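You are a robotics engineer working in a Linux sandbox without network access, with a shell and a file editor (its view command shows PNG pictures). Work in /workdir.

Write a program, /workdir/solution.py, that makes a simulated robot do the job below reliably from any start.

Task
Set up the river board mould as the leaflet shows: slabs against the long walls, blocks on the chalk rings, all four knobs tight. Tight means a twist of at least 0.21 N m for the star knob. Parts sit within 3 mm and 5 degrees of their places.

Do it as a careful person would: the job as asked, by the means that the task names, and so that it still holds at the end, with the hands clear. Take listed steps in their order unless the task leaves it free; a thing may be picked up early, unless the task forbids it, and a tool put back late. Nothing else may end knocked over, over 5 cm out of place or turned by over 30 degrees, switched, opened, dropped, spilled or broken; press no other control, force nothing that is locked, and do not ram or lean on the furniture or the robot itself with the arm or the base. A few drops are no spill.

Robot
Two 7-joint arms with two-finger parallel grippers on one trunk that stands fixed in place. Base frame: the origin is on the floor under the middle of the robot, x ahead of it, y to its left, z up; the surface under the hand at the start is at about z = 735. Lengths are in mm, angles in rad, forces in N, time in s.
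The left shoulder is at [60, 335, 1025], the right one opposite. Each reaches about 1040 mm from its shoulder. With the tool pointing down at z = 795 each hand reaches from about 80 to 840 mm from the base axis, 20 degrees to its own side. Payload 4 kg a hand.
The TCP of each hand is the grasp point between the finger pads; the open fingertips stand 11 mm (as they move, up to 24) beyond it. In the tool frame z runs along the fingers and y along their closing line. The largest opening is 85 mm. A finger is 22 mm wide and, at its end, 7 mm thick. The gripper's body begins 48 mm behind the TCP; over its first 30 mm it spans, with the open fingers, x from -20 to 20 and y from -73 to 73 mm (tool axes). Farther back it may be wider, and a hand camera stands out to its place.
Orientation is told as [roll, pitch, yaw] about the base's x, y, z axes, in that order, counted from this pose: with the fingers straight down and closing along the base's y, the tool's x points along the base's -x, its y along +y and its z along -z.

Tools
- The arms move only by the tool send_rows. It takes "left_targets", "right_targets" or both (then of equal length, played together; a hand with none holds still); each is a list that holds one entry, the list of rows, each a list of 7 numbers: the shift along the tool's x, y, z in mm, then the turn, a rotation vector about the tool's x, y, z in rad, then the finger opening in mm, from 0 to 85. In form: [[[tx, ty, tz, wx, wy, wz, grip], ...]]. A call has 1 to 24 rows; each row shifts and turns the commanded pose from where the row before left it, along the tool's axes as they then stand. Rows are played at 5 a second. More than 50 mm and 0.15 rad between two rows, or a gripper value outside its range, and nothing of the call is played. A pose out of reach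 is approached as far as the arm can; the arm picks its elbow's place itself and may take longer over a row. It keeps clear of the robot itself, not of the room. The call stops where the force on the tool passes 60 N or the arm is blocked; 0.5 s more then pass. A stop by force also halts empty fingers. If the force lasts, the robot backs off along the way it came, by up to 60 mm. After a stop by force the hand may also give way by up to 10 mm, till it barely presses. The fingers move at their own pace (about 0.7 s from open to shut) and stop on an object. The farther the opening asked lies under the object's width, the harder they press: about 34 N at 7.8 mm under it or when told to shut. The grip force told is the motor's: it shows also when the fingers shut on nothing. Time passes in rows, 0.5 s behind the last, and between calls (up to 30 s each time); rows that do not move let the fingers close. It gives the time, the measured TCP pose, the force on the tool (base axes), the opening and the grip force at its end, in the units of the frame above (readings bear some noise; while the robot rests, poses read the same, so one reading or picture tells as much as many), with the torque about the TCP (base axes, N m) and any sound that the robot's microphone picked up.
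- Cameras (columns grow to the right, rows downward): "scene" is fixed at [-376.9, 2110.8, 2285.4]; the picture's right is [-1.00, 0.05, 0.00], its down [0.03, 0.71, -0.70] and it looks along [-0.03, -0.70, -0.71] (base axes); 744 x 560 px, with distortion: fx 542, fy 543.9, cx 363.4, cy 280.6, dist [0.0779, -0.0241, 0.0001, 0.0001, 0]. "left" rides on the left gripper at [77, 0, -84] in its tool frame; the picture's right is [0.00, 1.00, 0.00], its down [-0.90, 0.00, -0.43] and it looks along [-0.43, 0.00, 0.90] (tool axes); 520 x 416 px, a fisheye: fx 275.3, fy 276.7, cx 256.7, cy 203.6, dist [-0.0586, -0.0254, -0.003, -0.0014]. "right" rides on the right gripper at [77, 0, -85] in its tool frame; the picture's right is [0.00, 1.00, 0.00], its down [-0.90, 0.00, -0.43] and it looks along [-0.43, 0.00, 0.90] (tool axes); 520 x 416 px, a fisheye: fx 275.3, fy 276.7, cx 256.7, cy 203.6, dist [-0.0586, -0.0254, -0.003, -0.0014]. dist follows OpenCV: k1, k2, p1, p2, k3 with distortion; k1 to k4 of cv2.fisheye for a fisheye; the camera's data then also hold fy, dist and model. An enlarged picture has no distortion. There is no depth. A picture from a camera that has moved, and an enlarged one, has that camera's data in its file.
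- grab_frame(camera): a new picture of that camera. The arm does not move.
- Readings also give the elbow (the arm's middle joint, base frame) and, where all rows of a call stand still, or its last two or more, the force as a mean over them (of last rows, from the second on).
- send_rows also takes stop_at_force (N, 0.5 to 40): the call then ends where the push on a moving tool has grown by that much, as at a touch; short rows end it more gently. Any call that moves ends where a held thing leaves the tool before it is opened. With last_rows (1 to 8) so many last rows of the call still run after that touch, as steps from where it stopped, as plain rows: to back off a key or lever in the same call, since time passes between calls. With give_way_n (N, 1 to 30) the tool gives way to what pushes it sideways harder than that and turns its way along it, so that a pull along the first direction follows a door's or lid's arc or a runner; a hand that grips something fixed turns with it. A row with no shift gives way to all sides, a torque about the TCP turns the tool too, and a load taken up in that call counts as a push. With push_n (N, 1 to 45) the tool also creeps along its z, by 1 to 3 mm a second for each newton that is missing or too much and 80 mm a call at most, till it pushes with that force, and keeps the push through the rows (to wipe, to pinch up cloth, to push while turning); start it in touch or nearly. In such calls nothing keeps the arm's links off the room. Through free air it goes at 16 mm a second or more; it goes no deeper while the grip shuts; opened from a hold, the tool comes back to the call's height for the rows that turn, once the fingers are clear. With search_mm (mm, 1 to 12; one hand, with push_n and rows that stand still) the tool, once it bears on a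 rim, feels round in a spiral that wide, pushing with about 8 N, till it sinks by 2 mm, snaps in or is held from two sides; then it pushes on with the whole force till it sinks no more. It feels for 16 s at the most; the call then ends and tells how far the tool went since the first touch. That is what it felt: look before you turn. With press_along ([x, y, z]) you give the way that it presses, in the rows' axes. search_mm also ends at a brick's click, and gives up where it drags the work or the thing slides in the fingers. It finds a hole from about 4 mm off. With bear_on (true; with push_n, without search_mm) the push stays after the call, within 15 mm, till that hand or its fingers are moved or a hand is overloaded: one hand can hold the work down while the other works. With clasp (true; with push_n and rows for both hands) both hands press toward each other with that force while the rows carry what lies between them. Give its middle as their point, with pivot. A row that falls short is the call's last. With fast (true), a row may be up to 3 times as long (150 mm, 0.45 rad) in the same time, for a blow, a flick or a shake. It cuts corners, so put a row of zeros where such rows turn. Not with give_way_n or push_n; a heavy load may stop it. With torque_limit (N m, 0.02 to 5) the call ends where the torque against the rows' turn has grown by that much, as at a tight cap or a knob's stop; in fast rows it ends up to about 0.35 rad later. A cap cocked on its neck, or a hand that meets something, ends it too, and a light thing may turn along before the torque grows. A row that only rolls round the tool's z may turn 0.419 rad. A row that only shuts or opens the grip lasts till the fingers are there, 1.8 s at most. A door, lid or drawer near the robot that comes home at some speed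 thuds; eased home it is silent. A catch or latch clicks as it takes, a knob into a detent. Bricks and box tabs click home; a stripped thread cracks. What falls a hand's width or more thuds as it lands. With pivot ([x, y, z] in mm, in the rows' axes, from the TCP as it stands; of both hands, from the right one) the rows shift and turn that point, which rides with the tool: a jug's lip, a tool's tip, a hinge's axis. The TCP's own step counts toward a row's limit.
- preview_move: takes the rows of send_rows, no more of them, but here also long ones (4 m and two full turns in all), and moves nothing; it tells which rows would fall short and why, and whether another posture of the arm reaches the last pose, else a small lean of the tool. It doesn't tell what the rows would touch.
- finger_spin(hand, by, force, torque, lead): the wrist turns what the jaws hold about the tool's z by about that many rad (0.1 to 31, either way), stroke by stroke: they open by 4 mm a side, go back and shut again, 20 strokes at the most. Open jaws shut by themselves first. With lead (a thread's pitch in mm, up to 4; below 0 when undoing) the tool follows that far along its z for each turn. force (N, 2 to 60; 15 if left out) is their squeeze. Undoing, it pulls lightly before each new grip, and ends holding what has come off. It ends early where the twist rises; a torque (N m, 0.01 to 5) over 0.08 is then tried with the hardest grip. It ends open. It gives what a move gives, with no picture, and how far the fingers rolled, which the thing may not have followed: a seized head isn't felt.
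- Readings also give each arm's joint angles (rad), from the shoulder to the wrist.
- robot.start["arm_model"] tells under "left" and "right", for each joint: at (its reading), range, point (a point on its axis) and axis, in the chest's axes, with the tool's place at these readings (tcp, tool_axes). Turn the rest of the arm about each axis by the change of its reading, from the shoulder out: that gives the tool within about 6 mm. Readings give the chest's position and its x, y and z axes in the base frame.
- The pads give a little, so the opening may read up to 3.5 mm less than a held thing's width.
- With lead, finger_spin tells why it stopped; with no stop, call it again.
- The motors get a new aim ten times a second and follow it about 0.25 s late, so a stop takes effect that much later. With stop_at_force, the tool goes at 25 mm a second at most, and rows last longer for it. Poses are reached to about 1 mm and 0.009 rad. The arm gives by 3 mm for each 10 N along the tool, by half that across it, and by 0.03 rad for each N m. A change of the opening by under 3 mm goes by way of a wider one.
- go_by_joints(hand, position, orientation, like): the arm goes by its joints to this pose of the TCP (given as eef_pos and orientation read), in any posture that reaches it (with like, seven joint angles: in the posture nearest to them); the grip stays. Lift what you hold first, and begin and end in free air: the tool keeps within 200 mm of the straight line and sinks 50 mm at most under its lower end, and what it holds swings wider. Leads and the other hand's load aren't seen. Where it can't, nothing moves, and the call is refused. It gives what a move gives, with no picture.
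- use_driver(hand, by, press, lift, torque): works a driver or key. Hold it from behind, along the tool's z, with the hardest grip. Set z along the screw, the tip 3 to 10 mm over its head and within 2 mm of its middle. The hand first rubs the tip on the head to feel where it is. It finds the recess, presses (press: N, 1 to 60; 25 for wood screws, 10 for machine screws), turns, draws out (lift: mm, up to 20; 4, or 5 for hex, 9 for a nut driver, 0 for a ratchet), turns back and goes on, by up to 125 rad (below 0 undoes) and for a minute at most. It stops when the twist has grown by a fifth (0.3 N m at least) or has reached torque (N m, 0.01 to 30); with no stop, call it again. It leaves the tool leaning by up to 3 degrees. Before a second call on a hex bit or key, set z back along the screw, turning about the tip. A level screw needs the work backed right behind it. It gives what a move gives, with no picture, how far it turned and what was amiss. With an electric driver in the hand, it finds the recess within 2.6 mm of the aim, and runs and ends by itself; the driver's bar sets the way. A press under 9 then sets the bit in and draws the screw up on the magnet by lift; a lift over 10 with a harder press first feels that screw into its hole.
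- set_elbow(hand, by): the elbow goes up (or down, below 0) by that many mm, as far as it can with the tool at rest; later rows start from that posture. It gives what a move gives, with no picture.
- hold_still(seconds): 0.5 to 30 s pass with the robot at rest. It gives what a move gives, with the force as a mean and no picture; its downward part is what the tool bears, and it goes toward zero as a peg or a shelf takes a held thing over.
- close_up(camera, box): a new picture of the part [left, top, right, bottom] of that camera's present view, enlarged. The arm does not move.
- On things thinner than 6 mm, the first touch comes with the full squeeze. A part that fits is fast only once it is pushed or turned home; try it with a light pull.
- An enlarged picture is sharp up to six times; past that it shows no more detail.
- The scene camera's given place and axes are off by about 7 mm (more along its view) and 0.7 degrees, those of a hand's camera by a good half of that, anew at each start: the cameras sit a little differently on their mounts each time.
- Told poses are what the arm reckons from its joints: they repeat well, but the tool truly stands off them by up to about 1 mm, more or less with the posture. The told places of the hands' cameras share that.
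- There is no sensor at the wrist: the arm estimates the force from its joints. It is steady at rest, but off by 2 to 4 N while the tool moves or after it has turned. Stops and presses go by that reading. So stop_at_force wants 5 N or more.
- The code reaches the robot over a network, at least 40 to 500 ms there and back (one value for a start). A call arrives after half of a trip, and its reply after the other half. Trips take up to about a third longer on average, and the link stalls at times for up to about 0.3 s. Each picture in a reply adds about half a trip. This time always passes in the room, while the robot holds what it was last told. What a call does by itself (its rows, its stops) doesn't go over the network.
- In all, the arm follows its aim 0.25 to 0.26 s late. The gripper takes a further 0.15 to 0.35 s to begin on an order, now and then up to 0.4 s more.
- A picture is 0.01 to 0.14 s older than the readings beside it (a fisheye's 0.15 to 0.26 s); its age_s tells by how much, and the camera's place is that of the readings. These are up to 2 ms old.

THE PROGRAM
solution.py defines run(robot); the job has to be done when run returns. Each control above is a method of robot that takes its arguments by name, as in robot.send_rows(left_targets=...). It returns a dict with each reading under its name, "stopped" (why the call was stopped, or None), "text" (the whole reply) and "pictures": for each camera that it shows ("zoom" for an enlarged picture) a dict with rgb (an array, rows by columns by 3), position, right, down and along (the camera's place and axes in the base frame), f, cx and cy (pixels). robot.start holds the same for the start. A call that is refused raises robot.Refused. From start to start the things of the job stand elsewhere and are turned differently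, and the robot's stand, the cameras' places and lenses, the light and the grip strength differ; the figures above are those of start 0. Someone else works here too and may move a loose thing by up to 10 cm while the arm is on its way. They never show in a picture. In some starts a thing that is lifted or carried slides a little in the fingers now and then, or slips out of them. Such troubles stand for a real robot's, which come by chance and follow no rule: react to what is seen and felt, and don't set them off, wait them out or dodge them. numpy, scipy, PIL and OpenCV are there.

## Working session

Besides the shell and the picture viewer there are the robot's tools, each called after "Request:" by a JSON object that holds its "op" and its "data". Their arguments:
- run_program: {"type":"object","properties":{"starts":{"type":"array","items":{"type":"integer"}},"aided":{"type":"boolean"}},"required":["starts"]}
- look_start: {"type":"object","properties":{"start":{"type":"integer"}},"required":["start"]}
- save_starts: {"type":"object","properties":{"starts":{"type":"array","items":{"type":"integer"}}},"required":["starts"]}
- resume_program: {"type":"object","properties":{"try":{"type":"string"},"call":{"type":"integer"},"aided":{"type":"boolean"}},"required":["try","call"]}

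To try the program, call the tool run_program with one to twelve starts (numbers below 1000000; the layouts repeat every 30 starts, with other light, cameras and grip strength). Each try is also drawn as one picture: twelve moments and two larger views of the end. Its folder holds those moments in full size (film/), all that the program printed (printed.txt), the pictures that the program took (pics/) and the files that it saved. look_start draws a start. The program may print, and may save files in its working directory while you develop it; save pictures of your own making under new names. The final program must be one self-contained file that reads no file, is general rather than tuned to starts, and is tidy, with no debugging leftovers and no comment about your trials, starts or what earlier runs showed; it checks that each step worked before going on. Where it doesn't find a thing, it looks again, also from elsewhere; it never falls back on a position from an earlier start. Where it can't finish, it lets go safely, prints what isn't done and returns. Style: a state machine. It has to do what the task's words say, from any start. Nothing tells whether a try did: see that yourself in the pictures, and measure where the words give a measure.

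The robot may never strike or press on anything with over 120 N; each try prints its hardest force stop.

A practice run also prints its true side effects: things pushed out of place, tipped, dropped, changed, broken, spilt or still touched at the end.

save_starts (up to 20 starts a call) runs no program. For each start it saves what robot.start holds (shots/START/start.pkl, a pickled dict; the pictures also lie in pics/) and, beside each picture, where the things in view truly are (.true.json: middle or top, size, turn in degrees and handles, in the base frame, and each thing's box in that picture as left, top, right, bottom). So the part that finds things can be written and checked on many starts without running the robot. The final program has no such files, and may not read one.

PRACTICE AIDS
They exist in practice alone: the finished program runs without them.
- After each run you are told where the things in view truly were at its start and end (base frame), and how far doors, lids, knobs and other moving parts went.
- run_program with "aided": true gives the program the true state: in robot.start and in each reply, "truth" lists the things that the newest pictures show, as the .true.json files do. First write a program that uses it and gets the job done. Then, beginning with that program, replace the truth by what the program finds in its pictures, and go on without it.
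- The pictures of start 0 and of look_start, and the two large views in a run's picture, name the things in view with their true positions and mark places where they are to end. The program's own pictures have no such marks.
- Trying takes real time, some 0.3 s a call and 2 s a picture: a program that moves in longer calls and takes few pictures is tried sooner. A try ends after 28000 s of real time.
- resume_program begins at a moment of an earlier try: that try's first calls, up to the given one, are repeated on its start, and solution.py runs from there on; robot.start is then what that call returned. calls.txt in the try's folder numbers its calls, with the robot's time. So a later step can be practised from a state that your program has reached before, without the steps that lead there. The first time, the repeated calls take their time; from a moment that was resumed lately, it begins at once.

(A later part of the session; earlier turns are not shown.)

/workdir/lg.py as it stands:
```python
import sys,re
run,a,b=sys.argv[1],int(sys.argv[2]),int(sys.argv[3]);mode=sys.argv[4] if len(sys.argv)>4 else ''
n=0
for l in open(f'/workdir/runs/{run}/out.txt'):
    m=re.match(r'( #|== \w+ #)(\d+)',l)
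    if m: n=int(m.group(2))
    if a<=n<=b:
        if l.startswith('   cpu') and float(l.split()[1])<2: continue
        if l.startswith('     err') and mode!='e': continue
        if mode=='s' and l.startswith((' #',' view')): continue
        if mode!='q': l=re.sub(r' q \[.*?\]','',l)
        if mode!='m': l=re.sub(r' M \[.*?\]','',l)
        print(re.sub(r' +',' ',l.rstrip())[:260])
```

```bash
cd /workdir; for r in 0 1 13 5; do echo "-- $r"; grep -E "^== |SLID" runs/017_start$r/out.txt | awk '/SLID /{printf "[%s] ", $0; next} {printf "%s ", substr($2,1,3)} END{print ""}' | sed -E 's/CHO APP GRA CAR ALI INS REL CHE /OK /g; s/ +/ /g; s/held SLID shift //g'; done; python lg.py 017_start5 130 180 s | grep -v "^== \(GRASP\|CARRY\|APPROACH\|RELEASE\)" | awk '!seen[$0]++' | cut -c1-150 | head -40
```

```text
-- 0
FIN CAL OK OK OK OK OK CHO SLI CHE OK CHO SLI CHE OK OK OK OK CHO INS OK OK CHO APP GRA CAR ALI INS STA SPI TIG SPI TIG REC CHO REG TIG REC CHO REG TIG REC CHO REG TIG REC CHO REG TIG REC CHO FIN 
-- 1
FIN CAL OK OK OK CHO APP GRA CAR ALI [ [-0.72 0.41 -1.62] turn [ 0.02 0.34 -0.03] r0.98] PUT CAR SET REL CHE OK OK CHO SLI CHE OK CHO SLI CHE OK CHO APP GRA CAR ALI [ [-1.68 -0.12 2.06] turn [ 0.27 -1.27 -0. ] r0.96] PUT CAR SET REL CHE OK CHO APP GRA CAR ALI [ [-2.45 0.41 2.61] turn [ 0.32 -2. 0.01] r0.90] PUT CAR SET REL CHE OK CHO APP GRA CAR ALI [ [-1.48 -0.13 2.01] turn [ 0.47 -1.34 0.06] r0.95] PUT CAR SET REL CHE OK CHO APP GRA CAR ALI [ [-2.17 -0.04 2.08] turn [ 0.6 -1.44 0.01] r0.92] INS REL CHE OK OK OK OK OK OK CHO INS CHO SLI CHE OK OK CHO INS OK OK CHO APP GRA CAR ALI INS STA SPI TIG SPI TIG REC CHO REG TIG REC CHO REG TIG REC CHO REG TIG REC CHO REG TIG REC CHO FIN 
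-- 13
FIN CAL OK OK OK OK OK CHO SLI CHE CHO SLI CHE CHO APP GRA CAR REC SEA OK CHO SLI CHE CHO SLI CHE OK CHO APP GRA CAR ALI [ [-3.22 -0.32 3.21] turn [-0.2 -2.36 -0.04] r0.94] PUT CAR SET REC SEA OK OK CHO APP GRA CAR ALI [ [-1.75 0.34 2.16] turn [ 0.06 -1.2 0.06] r0.93] PUT CAR SET REL CHE OK OK CHO INS OK CHO APP GRA CAR ALI [ [-0.11 0.13 3.76] turn [ 0.01 -0.05 0.18] r0.95] PUT CAR SET REL CHE OK CHO APP GRA CAR ALI INS STA SPI TIG SPI TIG REC CHO REG TIG REC CHO REG TIG REC CHO REG TIG REC CHO REG TIG REC CHO FIN 
-- 5
FIN CAL OK OK OK OK OK CHO SLI CHE CHO APP GRA CAR ALI REC CAR ALI INS REL CHE CHO SLI SLI REC CHO SLI SLI REC CHO SLI SLI REC CHO SLI SLI REC CHO SLI SLI REC CHO SLI SLI REC CHO SLI SLI REC CHO SLI SLI REC CHO SLI SLI REC CHO FIN 
 held shift [ 0.14 0.2 -0.13] turn [-0.03 -0.02 -0. ] r0.98
 slab [20.16 -0.32 58.96] yaw 90.0 up [ 0.12 -0.3 100. ] r0.98 None | plate [529.08 -3.83 769. ] yaw -0.2 up [
== INSERT #133 t 278
 slab [19.81 0.27 10.86] yaw 90.0 up [ -0.18 -0.3 100. ] r0.98 None | plate [529.08 -3.83 769. ] yaw -0.2 up [
== CHECK #138 t 290
 slab [19.38 -0.03 11. ] yaw 89.9 up [ -0. 0.01 100. ] r0.86 None | plate [529.08 -3.83 769. ] yaw -0.2 up [
== CHOOSE #139 t 290
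 plan slab [548.46 -3.94 780. ] yaw 89.7 up [ -0. 0. 100.] r0.86 right cost 1.0 hold [ 0. 1.15 18.62] lean 0 open 48/64/52 far slab
== SLIDE #139 t 290
 slab [37. -0.03 11. ] yaw 90.0 up [ 0. -0. 100.] r0.86 None | plate [529.08 -3.83 769. ] yaw -0.2 up [
== CHECK #146 t 302
 slab [36.84 2.24 11. ] yaw 89.1 up [ -0. 0.01 100. ] r0.82 far slab | plate [529.08 -3.83 769. ] yaw -0.2 up [
== CHOOSE #147 t 302
 plan slab [ 511.01 -233.85 764. ] yaw -0.6 up [ -0. 0. 100.] r0.59 left cost 6.2 hold [39.53 0.07 24.02] lean 20 open 46/62/50 near slab
 plan slab [ 510.51 -232.51 764. ] yaw 0.9 up [ -0. 0. 100.] r0.87 left cost 5.3 hold [39.53 0.07 24.02] lean 20 open 46/62/50 near slab
 slab [ -17.73 -229.52 -4.98] yaw 2.0 up [ -0.01 -0.14 100. ] r0.87 None | plate [529.08 -3.83 769. ] yaw -0.2 up [
== ALIGN #157 t 327
 held shift [-1.19 0.49 -0.2 ] turn [-0.15 0.14 0.09] r0.94
 held shift [-0.15 0.51 -0.12] turn [-0. 0.08 -0.55] r0.98
!! ALIGN: the slab cannot be put down as it is held
 slab [-20.87 -0.21 57.25] yaw -89.3 up [ 0.36 -0.1 100. ] r0.98 None | plate [529.35 -3.34 769. ] yaw 0.7 up [ 0
== RECOVER #160 t 330
== ALIGN #163 t 338
 held shift [0.26 0.09 0.03] turn [-0.03 -0.03 -0.2 ] r0.97
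 held shift [0.16 0.27 0.06] turn [ 0.07 -0.07 0. ] r0.98
 slab [-20.13 -0.53 58.75] yaw -90.2 up [ -0.06 0.33 100. ] r0.98 None | plate [529.3 -3.48 769. ] yaw 0.6 up [ 0
== INSERT #167 t 342
 slab [-18.42 0.35 11.15] yaw -90.2 up [ -0.06 0.33 100. ] r0.98 None | plate [529.3 -3.48 769. ] yaw 0.6 up [ 0
== CHECK #172 t 354
 slab [-17.73 0.32 11. ] yaw -91.3 up [ -0.01 0.01 100. ] r0.87 None | plate [529.3 -3.48 769. ] yaw 0.6 up [ 0
== CHOOSE #173 t 354
 plan slab [511.57 -3.36 780. ] yaw -90.6 up [ -0. 0. 100.] r0.87 left cost 5.3 hold [39.53 0.07 24.02] lean 20 open 46/62/50 near slab
== SLIDE #173 t 354
!! SLIDE: no hand can reach round the slab and its wall
== RECOVER #173 t 354
== CHOOSE #175 t 357
== SLIDE #175 t 357
== RECOVER #175 t 357
== CHOOSE #177 t 359
== SLIDE #177 t 359
```

View /workdir/pics/a.png

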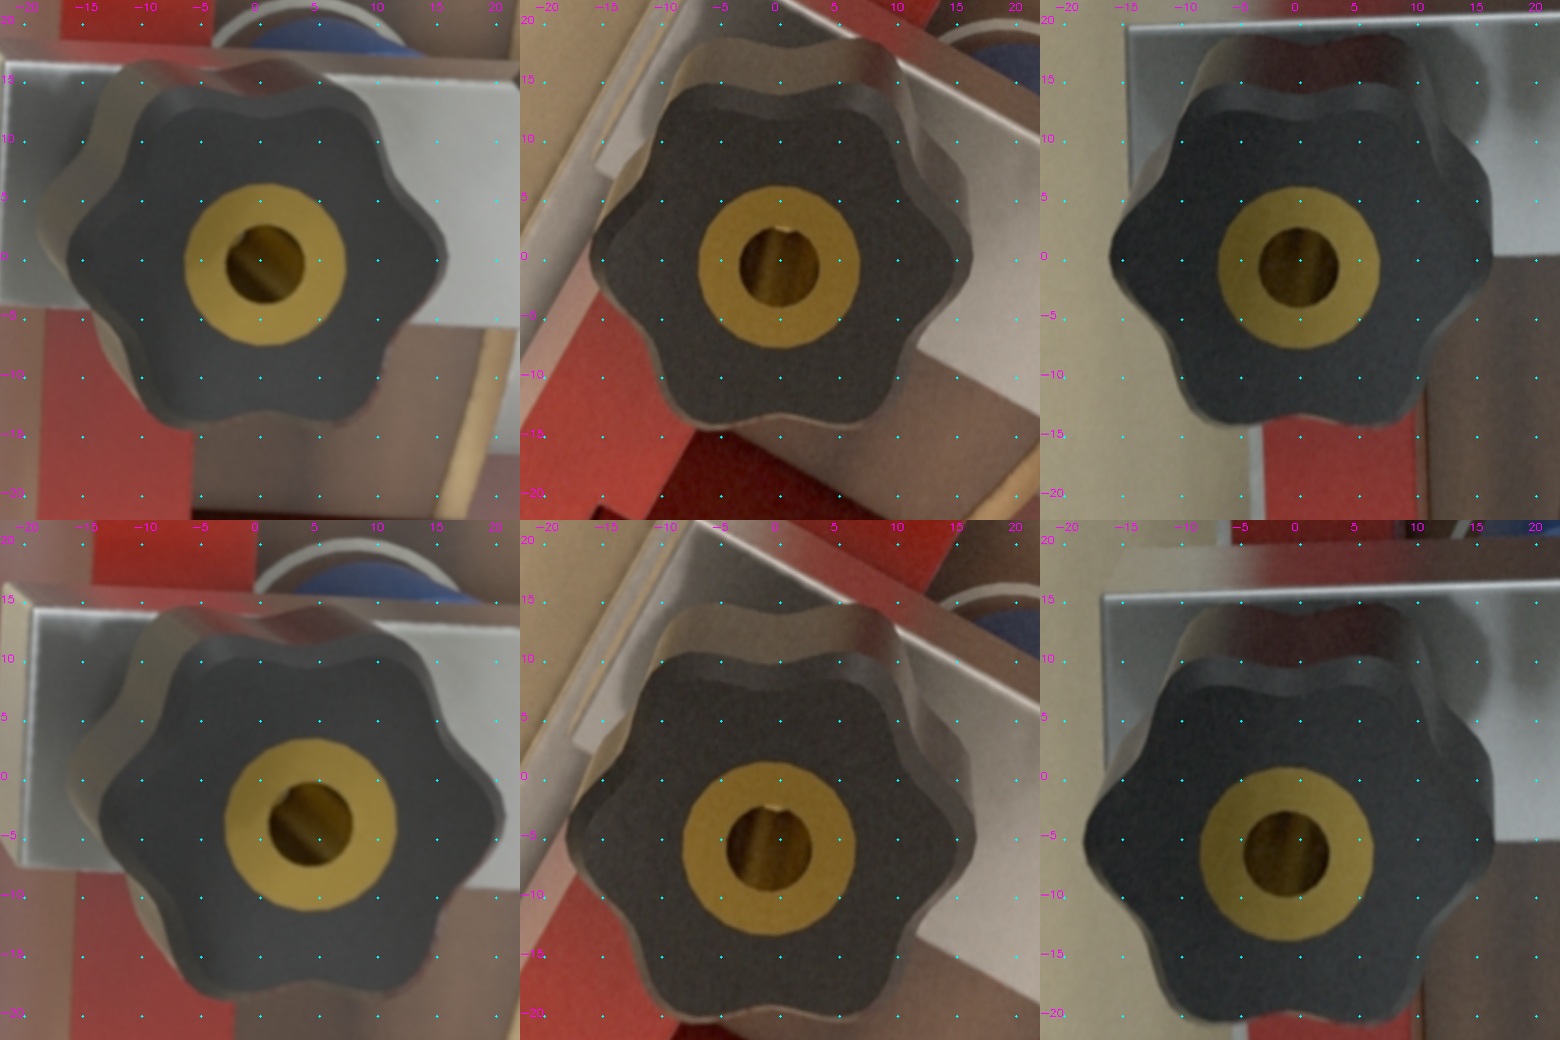

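```bash
cd /workdir; python lg.py 017_start1 140 560 s | grep -A1 -E "^== (CHECK|INSPECT)" | grep -v "^==\|^--" | cut -c1-105; grep -A14 "== INSPECT" runs/017_start1/out.txt | grep seen | head -3;  grep "seen" runs/017_start1/out.txt | grep -E "block|slab" | cut -c1-70; echo;  python lg.py 017_start13 125 200 s | grep -A1 -E "^== (CHECK)" | grep -v "^==\|^--" | cut -c1-105; grep -E "grip<slide" runs/017_start{13,1,0,5}/out.txt | sed 's/\[.*gap/gap/; s/ q .*//' | awk 'NR%2==1'
```

```text
 slab [20.09 1.08 11. ] yaw 89.9 up [ -0. 0.01 100. ] r0.87 None | plate [530.38 -5.04 769. ] yaw 0.4 up 
 slab [37.48 2.38 11. ] yaw 89.8 up [ -0. 0.01 100. ] r0.88 far slab | plate [530.38 -5.04 769. ] yaw 0.4
 slab [-18.31 -0.6 11. ] yaw -90.0 up [ -0. 0. 100.] r0.86 None | plate [530.32 -4.63 769. ] yaw 0.3 up [
 slab [-36.92 -1.34 11. ] yaw -90.0 up [ -0. 0. 100.] r0.89 near slab | plate [530.32 -4.63 769. ] yaw 0.
 block [-40.59 -54.68 31. ] yaw 73.1 up [ -0. 0.01 100. ] r0.82 None | plate [530.28 -5.08 769. ] yaw 0.3
 block [ -80.91 -217.47 -7. ] yaw -30.9 up [ -0.01 0. 100. ] r0.80 None | plate [530.28 -5.08 769. ] yaw 
 block [-40.63 -54.72 31. ] yaw 70.9 up [ -0. 0.01 100. ] r0.88 None | plate [529.89 -4.52 769. ] yaw 0.3
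 block [ -80.66 -217.79 -6.99] yaw -30.5 up [ -0.01 0.01 100. ] r0.80 None | plate [530.34 -4.88 769. ] y
 block [-40.64 -54.82 31. ] yaw 81.3 up [ -0. 0.01 100. ] r0.84 None | plate [530.39 -4.88 769. ] yaw 0.2
 block [ -80.08 -217.62 -7. ] yaw -31.1 up [ -0.01 0.01 100. ] r0.80 None | plate [530.39 -4.88 769. ] ya
 block [-40.66 -54.88 31. ] yaw 71.0 up [ -0. 0.01 100. ] r0.82 None | plate [530.42 -4.66 769. ] yaw 0.3
 block [-40.03 -54.92 31. ] yaw 71.8 up [ -0.01 0.01 100. ] r0.82 None | plate [530.18 -4.59 769. ] yaw 0
 block [-40.52 -54.51 31. ] yaw 70.4 up [ -0.01 0.01 100. ] r0.87 None | plate [530.26 -4.85 769.01] yaw 
 block [-41.51 -55.57 31. ] yaw 71.0 up [ -0.01 0.01 100. ] r0.86 near right block | plate [530.26 -4.74 
 block [-41.31 55.1 31. ] yaw 0.5 up [ -0.01 0.01 100. ] r0.86 near left block | plate [530.95 -4.49 769.
 block [ 41.87 -53.82 31. ] yaw -3.0 up [ -0.01 0.01 100. ] r0.80 far right block | plate [530.39 -5.12 7
 block [41.74 57.33 31. ] yaw -12.6 up [ -0.01 0.01 100. ] r0.85 None | plate [530.82 -5.1 769.01] yaw 0.
 block [40.69 56.07 31. ] yaw -32.3 up [ -0.01 0.01 100. ] r0.83 far left block | plate [530.76 -5.19 769
 block [39.59 56.1 31. ] yaw -32.3 up [ -0.01 0.01 100. ] r0.83 None | plate [530.57 -4.63 769.01] yaw 0.
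 slab [36.62 1.94 11. ] yaw 90.2 up [ -0.01 0.01 100. ] r0.80 far slab | plate [530.57 -4.63 769.01] yaw 
 block [ 42.82 -53.4 31. ] yaw -0.6 up [ -0.01 0.01 100. ] r0.84 far right block | plate [530.04 -5.06 76
 block [41.81 56.77 31. ] yaw -31.3 up [ -0. 0.01 100. ] r0.82 far left block | plate [530.41 -5.35 769.0
 block [41.57 56.42 31. ] yaw -31.3 up [ -0. 0.01 100. ] r0.82 far left block | plate [530.08 -4.71 769.0
 clamp bar [ 0.73 -54.1 45. ] yaw 179.9 up [ -0.01 0.01 100. ] r0.91 right clamp bar | plate [529.92 -4.8
 clamp bar [-1.67 54.59 45. ] yaw -0.1 up [ -0.01 0.01 100. ] r0.81 left clamp bar | plate [528.65 -4.99 
   seen long wall [68.79  0.68 20.  ] far long wall
   seen long wall [-68.67  -0.29  20.  ] near long wall
   seen short wall [  -1.14 -108.08   20.  ] right short wall
   seen slab [-37.22  -1.27  11.02] near slab
   seen slab [34.72  2.   11.01] None
   seen block [ 40.77 -53.25  31.  ] None
   seen block [39.59 56.1  31.  ] None
   seen block [-41.4   54.78  31.  ] near left block
   seen block [-41.91 -55.37  31.  ] near right block
   seen slab [-36.91  -1.19  11.02] near slab
   seen slab [37.22  2.36 11.  ] far slab
   seen block [ 42.1  -52.26  31.  ] far right block
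   seen block [41.57 56.42 31.  ] far left block
   seen block [-41.28  54.72  31.  ] near left block
   seen block [-41.64 -55.15  31.  ] near right block

 slab [19.21 -0.64 11. ] yaw 90.2 up [ 0.01 0.01 100. ] r0.82 None | plate [530.07 45.26 769. ] yaw -0.2 
 slab [37.69 2.44 11. ] yaw 89.5 up [ 0.01 0.01 100. ] r0.76 None | plate [530.07 45.26 769. ] yaw -0.2 u
 slab [37.63 2.41 11. ] yaw 89.6 up [ 0.01 0.01 100. ] r0.77 far slab | plate [530.07 45.26 769. ] yaw -0
 slab [-20.24 -0.43 11. ] yaw -90.3 up [ 0.01 0.01 100. ] r0.91 None | plate [529.55 45.14 769. ] yaw -0.
 slab [-36.67 -2.56 11. ] yaw -90.4 up [ 0.01 0.01 100. ] r0.88 None | plate [529.55 45.14 769. ] yaw -0.
runs/017_start13/out.txt: #143 314.0 grip<slide l gap 57.2 5.6
runs/017_start13/out.txt: #151 326.5 grip<slide l gap 56.4 8.9
runs/017_start13/out.txt: #196 429.2 grip<slide r gap 55.9 14.9
runs/017_start13/out.txt: #204 442.0 grip<slide r gap 57.7 9.1
runs/017_start1/out.txt: #164 344.2 grip<slide r gap 57.1 8.0
runs/017_start1/out.txt: #190 395.9 grip<slide r gap 55.9 15.7
runs/017_start1/out.txt: #471 796.8 grip<slide r gap 57.6 8.6
runs/017_start0/out.txt: #149 345.0 grip<slide r gap 56.5 9.8
runs/017_start0/out.txt: #175 400.4 grip<slide r gap 56.2 16.2
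runs/017_start5/out.txt: #144 299.0 grip<slide r gap 57.1 4.7
```

```bash
cd /workdir; wc -l src/*; ls; cat src/_head.py src/a_geom.py src/b_view.py
```

```text
   12 src/_head.py
  106 src/a_geom.py
   74 src/b_view.py
  199 src/c_edges.py
  183 src/d_parts.py
  206 src/e_find.py
  169 src/f_arm.py
  246 src/g_bench.py
  240 src/h_plan.py
   73 src/h_screw.py
  474 src/i_job.py
 1982 total
a.txt
b.txt
ba0.py
ba1.py
build.py
common.py
d5r.npy
dev.py
ed.py
geo.py
geo2.py
geo3.py
geo4.py
geo5.py
lay.py
lay.txt
lg.py
m2.pkl
pics
restore.py
runs
sh.py
sheet.py
shots
solution.py
src
start0
t1.py
t10.py
t11.py
t12.py
t13.py
t14.py
t15.py
t16.py
t17.py
t18.py
t19.py
t2.py
t20.py
t21.py
t22.py
t23.py
t3.py
t4.py
t5.py
t6.py
t7.py
t8.py
t9.py
trace.py
x2.py
x3.py
x4.py
x5.py
x6.py
x7.py
x8.py
xb2.py
xbase.py
xr.py
import collections
import enum
import functools
import itertools
import math

import cv2
import numpy as np
from scipy.linalg import block_diag
from scipy.spatial.transform import Rotation


# ---------------------------------------------------------------- rigid frames

EX, EY, EZ = np.eye(3)
TOOL_DOWN = np.diag([-1.0, 1.0, -1.0])
LATTICE = np.array(list(itertools.product(np.linspace(-1, 1, 5), repeat=3)))


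def turn(vector):
    """Rotation matrix of a rotation vector."""
    return Rotation.from_rotvec(np.array(vector, float)).as_matrix()


def turn_of(rot):
    return Rotation.from_matrix(rot).as_rotvec()


def about(axis, degrees):
    return turn(np.asarray(axis) * math.radians(degrees))


def frame(place=(0, 0, 0), rot=None):
    pose = np.eye(4)
    pose[:3, 3] = place
    if rot is not None:
        pose[:3, :3] = rot
    return pose


def inverse(pose):
    return frame(-pose[:3, :3].T @ pose[:3, 3], pose[:3, :3].T)


def carry(pose, points):
    return np.asarray(points, float) @ pose[:3, :3].T + pose[:3, 3]


def shifted(pose, by):
    return frame(pose[:3, 3] + by, pose[:3, :3])


def unit(vectors):
    vectors = np.asarray(vectors, float)
    return vectors / (np.linalg.norm(vectors, axis=-1, keepdims=True) + 1e-12)


def size(vector):
    return float(np.linalg.norm(vector))


def angle_between(a, b):
    return math.degrees(math.acos(np.clip(unit(a) @ unit(b), -1, 1)))


def apart(a, b):
    """The distance and the angle in degrees between two poses."""
    return size(a[:3, 3] - b[:3, 3]), math.degrees(size(turn_of(a[:3, :3].T @ b[:3, :3])))


def part_way(a, b, share):
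    return frame(a[:3, 3] + share * (b[:3, 3] - a[:3, 3]), turn(share * turn_of(b[:3, :3] @ a[:3, :3].T)) @ a[:3, :3])


def heading(vector):
    return math.degrees(math.atan2(vector[1], vector[0]))


def wrapped(degrees, period=360.0):
    return (degrees + period / 2) % period - period / 2


def swing(a, b):
    """The least rotation that takes direction a to direction b."""
    return turn(unit(np.cross(a, b)) * math.radians(angle_between(a, b)))


def pointing_down(place, yaw):
    return frame(place, about(EZ, yaw) @ TOOL_DOWN)


def box_between(low, high, pose=None):
    """An oriented box: its pose and its half sizes."""
    low, high = np.minimum(low, high).astype(float), np.maximum(low, high).astype(float)
    middle = frame((low + high) / 2)
    return (middle if pose is None else pose @ middle), (high - low) / 2


def placed(boxes, pose):
    return [(pose @ middle, half) for middle, half in boxes]


def hidden_by(boxes, eye, points, margin=0.0):
    """Which of the points lie behind one of the boxes, seen from the eye."""
    hidden = np.zeros(len(points), bool)
    for middle, half in boxes:
        start = (eye - middle[:3, 3]) @ middle[:3, :3]
        way = (points - eye) @ middle[:3, :3] + 1e-9
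        a, b = (-half - margin - start) / way, (half + margin - start) / way
        enter, leave = np.minimum(a, b).max(1), np.maximum(a, b).min(1)
        hidden |= (enter < leave) & (leave > 0) & (enter < 1 - 3.0 / np.linalg.norm(way, axis=1))
    return hidden


def ramp(values, low, high):
    return np.clip((values - low) / (high - low), 0, 1)


# ---------------------------------------------------------------- pictures

class View:
    """One picture of a hand camera, with the state of that hand when it was taken."""

    def __init__(self, picture, arm):
        self.arm, self.lens = arm, {k: v for k, v in picture.items() if k != "rgb"}
        self.rgb = cv2.GaussianBlur(np.asarray(picture["rgb"], np.float32), (0, 0), 0.6)
        self.tool = told_camera(picture) @ inverse(arm.told_mount)
        self.gap = arm.gap
        self.clear = self.clear_pixels()

    @property
    def camera(self):
        return self.tool @ self.arm.mount

    @property
    def eye(self):
        return self.camera[:3, 3]

    def tint(self):
        """Red over green and blue over green as logarithms, and the brightness, all free of the camera's cast."""
        rgb = self.rgb / self.arm.white / np.percentile(self.rgb.mean(2)[self.clear > 0], 75) + 0.04
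        return np.float32([np.log(rgb[..., 0] / rgb[..., 1]), np.log(rgb[..., 2] / rgb[..., 1]), rgb.mean(2)])

    def clear_pixels(self):
        """1 where the picture shows the room, 0 on its border and on the gripper."""
        v, u = np.indices(self.rgb.shape[:2])
        clear = np.zeros(u.shape, np.uint8)
        clear[4:-4, 4:-4] = 1
        if self.lens.get("model") == "fisheye":
            clear[np.hypot(u - self.lens["cx"], v - self.lens["cy"]) > 0.92 * self.lens["f"]] = 0
        for middle, half in gripper_boxes(self.gap)[:-1]:
            corners = carry(inverse(self.arm.mount) @ middle, LATTICE * (half + 1.5))
            for y in (-0.75, -0.25, 0.25, 0.75):
                pixels = project(self.lens, corners[(np.abs(LATTICE[:, 1] - y) < 0.3) & (corners[:, 2] > 5)])
                cv2.fillConvexPoly(clear, cv2.convexHull(np.round(pixels).astype(np.int32)), 0)
        return clear.astype(np.float32)

    def pixels(self, points):
        return project(self.lens, carry(inverse(self.camera), points))

    def shows(self, pixels):
        return self.sample(pixels, self.clear) > 0.99

    def sample(self, pixels, image=None):
        flat = np.asarray(pixels, np.float32).reshape(-1, 2)
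        count = len(flat)
        flat = np.resize(flat, (count // 1024 + 1, 1024, 2))
        image = self.rgb if image is None else image
        values = cv2.remap(image, flat, None, cv2.INTER_LINEAR, borderMode=cv2.BORDER_REPLICATE)
        return values.reshape(-1, *image.shape[2:])[:count].reshape(*pixels.shape[:-1], *image.shape[2:])


def told_camera(picture):
    u, _, v = np.linalg.svd(np.array([picture["right"], picture["down"], picture["along"]]).T)
    return frame(picture["position"], u @ v)


def project(lens, points):
    """Pixel indices of points given in the camera's own frame."""
    x, y, z = points[..., 0], points[..., 1], points[..., 2]
    if lens.get("model") == "fisheye":
        radius = np.hypot(x, y) + 1e-9
        angle = np.minimum(np.arctan2(radius, z), 1.3)
        k, square = lens["dist"], angle * angle
        scale = angle * (1 + square * (k[0] + square * (k[1] + square * (k[2] + square * k[3])))) / radius
    else:
        scale = 1 / np.maximum(z, 1e-3)
    return np.stack([lens["cx"] - 0.5 + lens["f"] * x * scale,
                     lens["cy"] - 0.5 + lens.get("fy", lens["f"]) * y * scale], -1)
```

```bash
cd /workdir; cat src/c_edges.py src/d_parts.py
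```

```text
# ---------------------------------------------------------------- edge models and their fit

SHARP, ROUND = 0, 1
EDGE_RADIUS = 1.0
EDGE_REDUNDANCY = 8.0


def edge_rows(points, tangents, face_a, face_b, outward, kind=SHARP, sign=0, weight=1.0):
    """Edge samples as rows. Sign is +1 where the picture is brighter outside the edge."""
    columns = [np.broadcast_to(c, points.shape) for c in (points, tangents, face_a, face_b, outward)]
    return np.hstack(columns + [np.broadcast_to([kind, sign, weight], points.shape)])


def along_outline(outline, step):
    """Points, tangents and outward normals along an anticlockwise polygon."""
    corners = np.c_[outline, np.zeros(len(outline))]
    sides = np.roll(corners, -1, 0) - corners
    lengths = np.linalg.norm(sides, axis=1)
    counts = np.ceil(lengths / step).astype(int)
    which = np.repeat(np.arange(len(sides)), counts)
    share = np.concatenate([(np.arange(n) + 0.5) / n for n in counts])
    tangents = unit(sides[which])
    return corners[which] + sides[which] * share[:, None], tangents, np.cross(tangents, EZ)


def rim(outline, z, up, step=5.0, sign=0, weight=1.0):
    """The edge between a level face, looking up or down, and the sides under its outline."""
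    points, tangents, normals = along_outline(outline, step)
    return edge_rows(points + z * EZ, tangents, up * EZ, normals, normals + up * EZ, SHARP, sign, weight)


def mark(outline, z, up, sign=0, step=5.0, weight=1.0):
    """The outline of a hole or of a printed patch in a level face."""
    points, tangents, normals = along_outline(outline, step)
    return edge_rows(points + z * EZ, tangents, up * EZ, up * EZ, normals, SHARP, sign, weight)


def uprights(outline, low, high, step=5.0, sign=0, weight=1.0):
    """The upright edges of a prism; those of a rounded side only show as its contour."""
    corners = np.c_[outline, np.zeros(len(outline))]
    after = np.cross(unit(np.roll(corners, -1, 0) - corners), EZ)
    count = max(2, round((high - low) / step))
    heights = (low + (high - low) * (np.arange(count) + 0.5) / count)[:, None] * EZ
    return np.vstack([edge_rows(corner + heights, EZ, a, b, a + b, SHARP if a @ b < 0.5 else ROUND, sign, weight)
                      for corner, a, b in zip(corners, np.roll(after, 1, 0), after) if np.cross(a, b)[2] > 0])


def prism(outline, low, high, step=5.0):
    return np.vstack([rim(outline, high, 1, step), rim(outline, low, -1, step), uprights(outline, low, high, step)])


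def surface_points(outline, low, high, step=1.2):
    """Points that cover a prism."""
    border = along_outline(outline, step)[0]
    grid = np.mgrid[border[:, 0].min():border[:, 0].max():step, border[:, 1].min():border[:, 1].max():step]
    face = [[*p, 0] for p in grid.reshape(2, -1).T if cv2.pointPolygonTest(np.float32(outline), tuple(p), False) > 0]
    heights = np.linspace(low, high, math.ceil((high - low) / step) + 1)
    return np.vstack([border + z * EZ for z in heights] + [face + z * EZ for z in (low, high)])


def circle(radius, x=0.0, y=0.0, count=36):
    angles = np.arange(count) * 2 * np.pi / count
    return np.c_[x + radius * np.cos(angles), y + radius * np.sin(angles)]


def rectangle(x0, x1, y0, y1):
    return np.array([[x0, y0], [x1, y0], [x1, y1], [x0, y1]], float)


def visible_edges(view, edges, pose, blockers=()):
    """The edge samples that a view shows: their rows, places, tangents and search directions."""
    eye = (view.eye - pose[:3, 3]) @ pose[:3, :3]
    rays = unit(eye - edges[:, :3])
    a, b = (rays * edges[:, 6:9]).sum(1), (rays * edges[:, 9:12]).sum(1)
    edges = edges[np.where(edges[:, 15] == ROUND, a * b <= 0, np.maximum(a, b) > 0.12)]
    points = carry(pose, edges[:, :3])
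    keep = view.shows(view.pixels(points))
    keep[keep] = ~hidden_by(blockers, view.eye, points[keep])
    edges, points = edges[keep], points[keep]
    tangents = edges[:, 3:6] @ pose[:3, :3].T
    across = unit(np.cross(tangents, points - view.eye))
    across *= np.where((across * (edges[:, 12:15] @ pose[:3, :3].T)).sum(1) < 0, -1, 1)[:, None]
    return edges, points - across * rounding(edges, eye, across @ pose[:3, :3])[:, None], tangents, across


def rounding(edges, eye, across):
    """How far inward each edge shows because it is slightly rounded, as a contour or between two faces in view."""
    a, b = edges[:, 6:9], edges[:, 9:12]
    corner = ((a + b) * across).sum(1)
    contour = ((eye - edges[:, :3]) * a).sum(1) * ((eye - edges[:, :3]) * b).sum(1) < 0
    return EDGE_RADIUS * ((a * b).sum(1) < 0.5) * np.where(contour, corner - 1, 0.29 * corner)


def find_edges(view, edges, pose, reach, blockers=()):
    """Search across each visible edge sample. Gives places, directions, offsets, strengths and noise in mm."""
    edges, points, tangents, across = visible_edges(view, edges, pose, blockers)
    if not len(points):
        return points, across, np.zeros(0), np.zeros(0), np.zeros(0), edges
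    pixels = view.pixels(points)
    per_mm = view.pixels(points + across) - pixels
    scale = np.linalg.norm(per_mm, axis=1)
    lengthwise = unit(view.pixels(points + tangents) - pixels)
    reach = np.maximum(reach * scale, 1.6)
    half = min(60, math.ceil(reach.max() / 0.6))
    step = reach / half
    offsets = step[:, None] * np.arange(-half - 1, half + 2)
    line = pixels[:, None] + offsets[..., None] * unit(per_mm)[:, None]
    colours = sum(view.sample(line + side * lengthwise[:, None]) for side in (-1.2, 0, 1.2)) / 3
    slope = np.gradient(np.log(colours + 25), axis=1) / step[:, None, None]
    sign = edges[:, 16:17]
    response = np.linalg.norm(slope, axis=2) * ((sign == 0) | (sign * slope.sum(2) > 0))
    inner = response[:, 1:-1]
    peaks = (inner >= response[:, :-2]) & (inner > response[:, 2:])
    merit = peaks * np.sqrt(inner) * np.exp(-0.7 * (offsets[:, 1:-1] / reach[:, None]) ** 2)
    rows, best = np.arange(len(points)), merit.argmax(1) + 1
    strength = np.clip((response[rows, best] - 0.012) / 0.04, 0, 1) * (merit.max(1) > 0)
    found = offsets[rows, best] + step * crest_near(np.linalg.norm(np.gradient(colours, axis=1), axis=2), best)
    return points, across, found / scale, strength, np.hypot(0.45 / scale, 0.12), edges


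def crest_near(profiles, index):
    """How far from an index, to a fraction, each profile has its nearest crest."""
    rows = np.arange(len(profiles))
    around = np.clip(index[:, None] + np.arange(-1, 2), 1, profiles.shape[1] - 2)
    top = around[rows, profiles[rows[:, None], around].argmax(1)]
    before, peak, after = (profiles[rows, top + k] for k in (-1, 0, 1))
    return top - index + np.clip(0.5 * (before - after) / np.minimum(before - 2 * peak + after, -1e-9), -0.7, 0.7)


def twist_rows(points, directions, centre):
    """How far each point moves along its direction for a small shift and turn about the centre."""
    return np.hstack([directions, np.cross(points - centre, directions)])


def robust_step(rows, offsets, weights, noise, spread, prior, pull):
    """Least squares with outliers weighted down, against a prior (information matrix, wanted step)."""
    step = np.zeros(rows.shape[1])
    for tolerance in (spread, spread / 2, spread / 3, spread / 4):
        misfit = (offsets - rows @ step) / np.maximum(noise, tolerance)
        weighted = rows.T * (weights / noise ** 2 / (1 + misfit ** 2) ** 2)
        step = np.linalg.solve(weighted @ rows + prior, weighted @ offsets + prior @ pull)
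    return step


def stiffness(shift, tilt, axes=np.eye(3)):
    """A prior from the play in mm and degrees along and about the given axes."""
    play = np.r_[np.broadcast_to(shift, 3), np.radians(np.broadcast_to(tilt, 3))]
    both = np.kron(np.eye(2), axes)
    return both @ np.diag(EDGE_REDUNDANCY / play ** 2) @ both.T


def fit_pose(edges, pose, views, reaches, prior, blockers=()):
    """Move a model onto its edges in the views. Gives the pose and the share of its edges that were found."""
    anchor = pose
    if not views:
        return pose, 0.0
    for reach in reaches:
        found = [find_edges(view, edges, pose, reach, blockers) for view in views]
        points, across, offsets, strength, noise, rows = (np.concatenate(part) for part in zip(*found))
        if len(points) < 8:
            return pose, 0.0
        pull = np.r_[anchor[:3, 3] - pose[:3, 3], turn_of(anchor[:3, :3] @ pose[:3, :3].T)]
        terms = twist_rows(points, across, pose[:3, 3])
        step = robust_step(terms, offsets, strength * rows[:, 17], noise, reach, prior, pull)
        pose = frame(pose[:3, 3] + step[:3], turn(step[3:]) @ pose[:3, :3])
    return pose, share_found(offsets - terms @ step, strength, noise, rows)


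def edges_as_seen(edges, pose, view, blockers):
    """The edges that a view shows of a model at a known pose, each moved to where it shows."""
    _, across, offsets, strength, _, rows = find_edges(view, edges, pose, 1.5, blockers)
    rows[:, :3] += across * offsets[:, None] @ pose[:3, :3]
    return rows[strength > 0.5]


def fit_mount(arm, edges, pose, views, reaches):
    """Fit the camera's place on the hand together with the pose of a level model that all the views show."""
    prior = block_diag(stiffness(5.0, 0.5), stiffness([20, 20, 0.05], [0.02, 0.02, 5]))
    for reach in reaches:
        terms, found = [], []
        for view in views:
            points, across, *rest = find_edges(view, edges, pose, reach)
            on_hand = -twist_rows(points, across, view.eye) @ np.kron(np.eye(2), view.camera[:3, :3])
            terms.append(np.hstack([on_hand, twist_rows(points, across, pose[:3, 3])]))
            found.append(rest)
        offsets, strength, noise, rows = (np.concatenate(part) for part in zip(*found))
        back = inverse(arm.mount) @ arm.told_mount
        pull = np.r_[back[:3, 3], turn_of(back[:3, :3]), 0, 0, PLATE_Z - pose[2, 3], turn_of(swing(pose[:3, 2], EZ))]
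        step = robust_step(np.vstack(terms), offsets, strength * rows[:, 17], np.hypot(noise, 0.25), reach, prior, pull)
        arm.mount = arm.mount @ frame(step[:3], turn(step[3:6]))
        pose = frame(pose[:3, 3] + step[6:9], turn(step[9:]) @ pose[:3, :3])
    return pose, share_found(offsets - np.vstack(terms) @ step, strength, noise, rows)


def share_found(misfit, strength, noise, rows):
    close = np.exp(-0.5 * (misfit / (0.25 + 1.3 * noise)) ** 2)
    return float((close * strength) @ rows[:, 17] / rows[:, 17].sum())


# ---------------------------------------------------------------- the kit and the gripper, in mm

TABLE_Z, BOARD_Z, PLATE_Z = 735.0, 753.0, 769.0
STUD_X, STUD_Y, STUD_HEIGHT = 68.0, 55.0, 61.0
STUDS = [(sx * STUD_X, sy * STUD_Y) for sy in (-1, 1) for sx in (-1, 1)]
GROOVE_Y, RECESS_Y, RECESS_DEPTH = 108.0, -152.0, 3.0
PLATE_OUTLINE, PLATE_MIDDLE = rectangle(-85, 85, -175, 135), np.array([0.0, -20.0, 0.0])
BOARD_OUTLINE = rectangle(-165, 165, -375, 375)
TUB_LENGTH, TUB_WIDTH, TUB_Z, CLOTH_Z = 310.0, 240.0, 820.0, 765.0
SLAB_BACK, RING_Y = -23.0, -5.0
LIVE_EDGE = [(100, 15.3), (90, 17.5), (80, 19.3), (70, 20.7), (60, 21.3), (50, 21.5), (40, 22.3), (30, 24.0),
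             (20, 25.3), (10, 25.3), (0, 24.0), (-10, 21.0), (-20, 17.0), (-30, 14.3), (-40, 14.0), (-50, 14.7),
             (-60, 15.3), (-80, 15.5), (-100, 15.3)]
FINGER_THICKNESS = 14.0


def tip_reach(gap):
    """How far the fingertips stand beyond the TCP at an opening."""
    return min(24.3, math.sqrt(56.9 ** 2 - (gap / 2 - 5.4) ** 2) - 32.1)


def gripper_boxes(gap):
    """The gripper, the wrist and the camera as boxes in the tool frame; the first four are the fingers."""
    tip, half = tip_reach(gap), gap / 2
    sided = [([-11, half, tip - 38], [11, half + 7.5, tip]),
             ([-9, half + 7, tip - 38], [9, half + FINGER_THICKNESS, tip - 5]),
             ([-19.5, half, tip - 56], [19.5, half + 16, tip - 38]),
             ([-14, half + 10, tip - 56], [14, half + 28, tip - 38]),
             ([-19.5, min(half, 8), -90], [19.5, 61 + 0.15 * gap, tip - 56])]
    boxes = [box_between(np.multiply(low, [1, s, 1]), np.multiply(high, [1, s, 1]))
             for low, high in sided for s in (-1, 1)]
    return boxes + [box_between([-32, -42, -100], [32, 42, -60.5]), box_between([-46, -46, -300], [46, 46, -100])]


@functools.lru_cache(None)
def gripper_points(gap):
    """Points on the gripper, its wrist and its camera; all but the fingers are taken a little larger."""
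    points = []
    for index, (middle, half) in enumerate(gripper_boxes(gap) + [box_between([40, -16, -118], [100, 16, -74])]):
        half = half + (0 if index < 4 else 2)
        step = 3 if index < 4 else 5 if index < 10 else 12
        grid = np.stack(np.meshgrid(*[np.linspace(-h, h, math.ceil(2 * h / step) + 1) for h in half]), -1).reshape(-1, 3)
        points.append(carry(middle, grid[np.isclose(np.abs(grid), half).any(1)]))
    return np.vstack(points)


def plate_edges(studs_from=3.0):
    studs = [uprights(circle(2.8, x, y), studs_from, STUD_HEIGHT - 3, 2.5) for x, y in STUDS]
    return np.vstack([rim(PLATE_OUTLINE, 0, 1, 8, sign=-1), mark(circle(17, 0, RECESS_Y), 0, 1, sign=1)] + studs)


def long_wall_marks():
    return [mark(circle(4, x, 0, 16), 20 * up, up, weight=2) for x in (-STUD_Y, STUD_Y) for up in (-1, 1)]


def slab_marks():
    return [mark(circle(radius, x, RING_Y), 11, 1, sign)
            for x in (-STUD_Y, STUD_Y) for radius, sign in ((13.0, 1), (14.3, -1))]


def bar_marks():
    return [mark(circle(4.3, x, 0, 20), 5 * up, up, sign=1) for x in (-STUD_X, STUD_X) for up in (-1, 1)]


def knob_marks():
    return [mark(circle(6.8), 10, 1, sign=-1, weight=2), mark(circle(3.2, count=16), 10, 1, sign=1, weight=2),
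            mark(circle(3.2, count=16), -10, -1, sign=1)]


def level_marks():
    return [mark(circle(3.7, count=16), 7.5, 1, sign=-1), mark(circle(7.2), 7.5, 1, sign=-1),
            mark(circle(7.7), 7.5, 1, sign=1)]


def grooved_outline():
    notches = [(sx * x, y) for sx in (1, -1) for x, y in [(115, 8), (115, 3), (101, 3), (101, 8)][::sx]]
    return np.array([(-125, -8), (125, -8), (125, 8)] + notches + [(-125, 8)], float)


def star_outline():
    angles = np.arange(72) * np.pi / 36
    radii = 14.6 + 1.3 * np.cos(6 * angles)
    return np.c_[radii * np.cos(angles), radii * np.sin(angles)]


def tub_outline(length, width, corner=30.0):
    arc = circle(corner, count=24)
    return arc + np.sign(arc + 1e-3 * np.roll(arc, -1, 0)) * [length / 2 - corner, width / 2 - corner]


def tub_edges():
    return np.vstack([mark(tub_outline(TUB_LENGTH - 7, TUB_WIDTH - 7, 26), 0, 1, 1, 8),
                      mark(tub_outline(TUB_LENGTH, TUB_WIDTH), 0, 1, -1, 8)])


def is_red(red, blue, light):
    return ramp(red + blue / 2, 0.2, 0.38)


def is_walnut(red, blue, light):
    return ramp(red + blue / 2, 0.04, 0.1) * ramp(red + blue / 2, 0.42, 0.3)


def is_blue(red, blue, light):
    return ramp(blue - red, 0.3, 0.6)


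def is_green(red, blue, light):
    return ramp(blue, -0.25, -0.5) * ramp(red, 0, -0.08)


def is_pine(red, blue, light):
    return ramp(red - blue, 0.14, 0.24) * ramp(np.abs(red + blue / 2), 0.12, 0.06)


def is_grey(red, blue, light):
    return ramp(np.abs(red) + np.abs(blue), 0.28, 0.14)


def is_black(red, blue, light):
    brass = ramp(blue, -0.3, -0.45) * ramp(red, -0.03, 0.05)
    dark = ramp(light - 0.8 * np.minimum(blue, 0), 0.8, 0.4)
    return np.maximum(brass, dark * ramp(np.abs(red) + np.maximum(blue, 0), 0.26, 0.16))


class Kind:
    """A sort of part: prisms (outline, low, high) with marks on them, and a colour.

    It looks the same after a turn of `period` degrees, and the fingers reach down its sides by one of `depths`.
    """

    def __init__(self, name, prisms, colour, marks, period, depths):
        self.name, self.colour, self.depths = name, colour, depths
        self.spins = range(0, 360, period)
        self.cloud = np.vstack([surface_points(*layer) for layer in prisms])
        low, high = self.cloud.min(0), self.cloud.max(0)
        self.length, self.width, self.height = np.round(high - low, 1)
        self.hull = (low + high) / 2 + LATTICE * (high - low) / 2
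        self.round = self.length < 40
        step = 1.5 if self.round else 4.0
        self.body = np.vstack([prism(*layer, step) for layer in prisms])
        self.edges = np.vstack([self.body, *marks])
        self.box = box_between(low * 0.8, high * 0.8) if self.round else box_between(low, high)

    @property
    def seated_edges(self):
        """The edges to go by in the mould, where studs stand in the holes of the long walls."""
        return self.body if self is LONG_WALL else self.edges

    def span(self, offset):
        """Where the two pads meet the part when they close across it this far from its middle."""
        across = self.cloud[np.abs(self.cloud[:, 0] - offset) < 11, 1]
        return across.min(), across.max()


LONG_WALL = Kind("long wall", [(grooved_outline(), -20, 20)], is_red, long_wall_marks(), 360, (27,))
SHORT_WALL = Kind("short wall", [(rectangle(-64, 64, -6, 6), -20, 20)], is_red, (), 180, (27,))
SLAB = Kind("slab", [(np.array([(-100, SLAB_BACK), (100, SLAB_BACK)] + LIVE_EDGE), -11, 11)], is_walnut,
            slab_marks(), 360, (14, 8))
BLOCK = Kind("block", [(circle(12, count=48), -9, 9)], is_blue, (), 15, (13,))
BAR = Kind("clamp bar", [(rectangle(-86, 86, -12, 12), -5, 5)], is_grey, bar_marks(), 180, (8,))
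KNOB = Kind("knob", [(star_outline(), -0.5, 9.5), (circle(9), -10, -1)], is_black, knob_marks(), 15, (13,))
LEVEL = Kind("spirit level", [(circle(16, count=48), -7.5, 7)], is_green, level_marks(), 15, (10,))
KIT = {LONG_WALL: 2, SHORT_WALL: 2, SLAB: 2, BLOCK: 4, BAR: 2, KNOB: 4, LEVEL: 1}


class Slot:
    """A place that the leaflet shows, in the plate's frame. What guides the part in rises `entry` above it."""

    def __init__(self, name, kind, place, yaw, entry):
        self.name, self.kind, self.entry = f"{name} {kind.name}".strip(), kind, entry
        self.pose = frame(place, about(EZ, yaw))


SIDES, ENDS = {"near": -1, "far": 1}, {"right": -1, "left": 1}
CORNERS = {f"{side} {end}": (x, y) for side, x in SIDES.items() for end, y in ENDS.items()}
LEAFLET = ([Slot(name, LONG_WALL, (STUD_X * x, 0, 20), 90 * x, STUD_HEIGHT) for name, x in SIDES.items()]
           + [Slot(name, SHORT_WALL, (0, GROOVE_Y * y, 20), 0, 40) for name, y in ENDS.items()]
           + [Slot(name, SLAB, (37 * x, 0, 11), 90 * x, 40) for name, x in SIDES.items()]
           + [Slot(name, BLOCK, (42 * x, STUD_Y * y, 31), 0, 0) for name, (x, y) in CORNERS.items()]
           + [Slot(name, BAR, (0, STUD_Y * y, 45), 0, 21) for name, y in ENDS.items()]
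           + [Slot(name, KNOB, (STUD_X * x, STUD_Y * y, 60), 0, 11) for name, (x, y) in CORNERS.items()]
           + [Slot("", LEVEL, (0, RECESS_Y, 7.5 - RECESS_DEPTH), 0, RECESS_DEPTH)])
```

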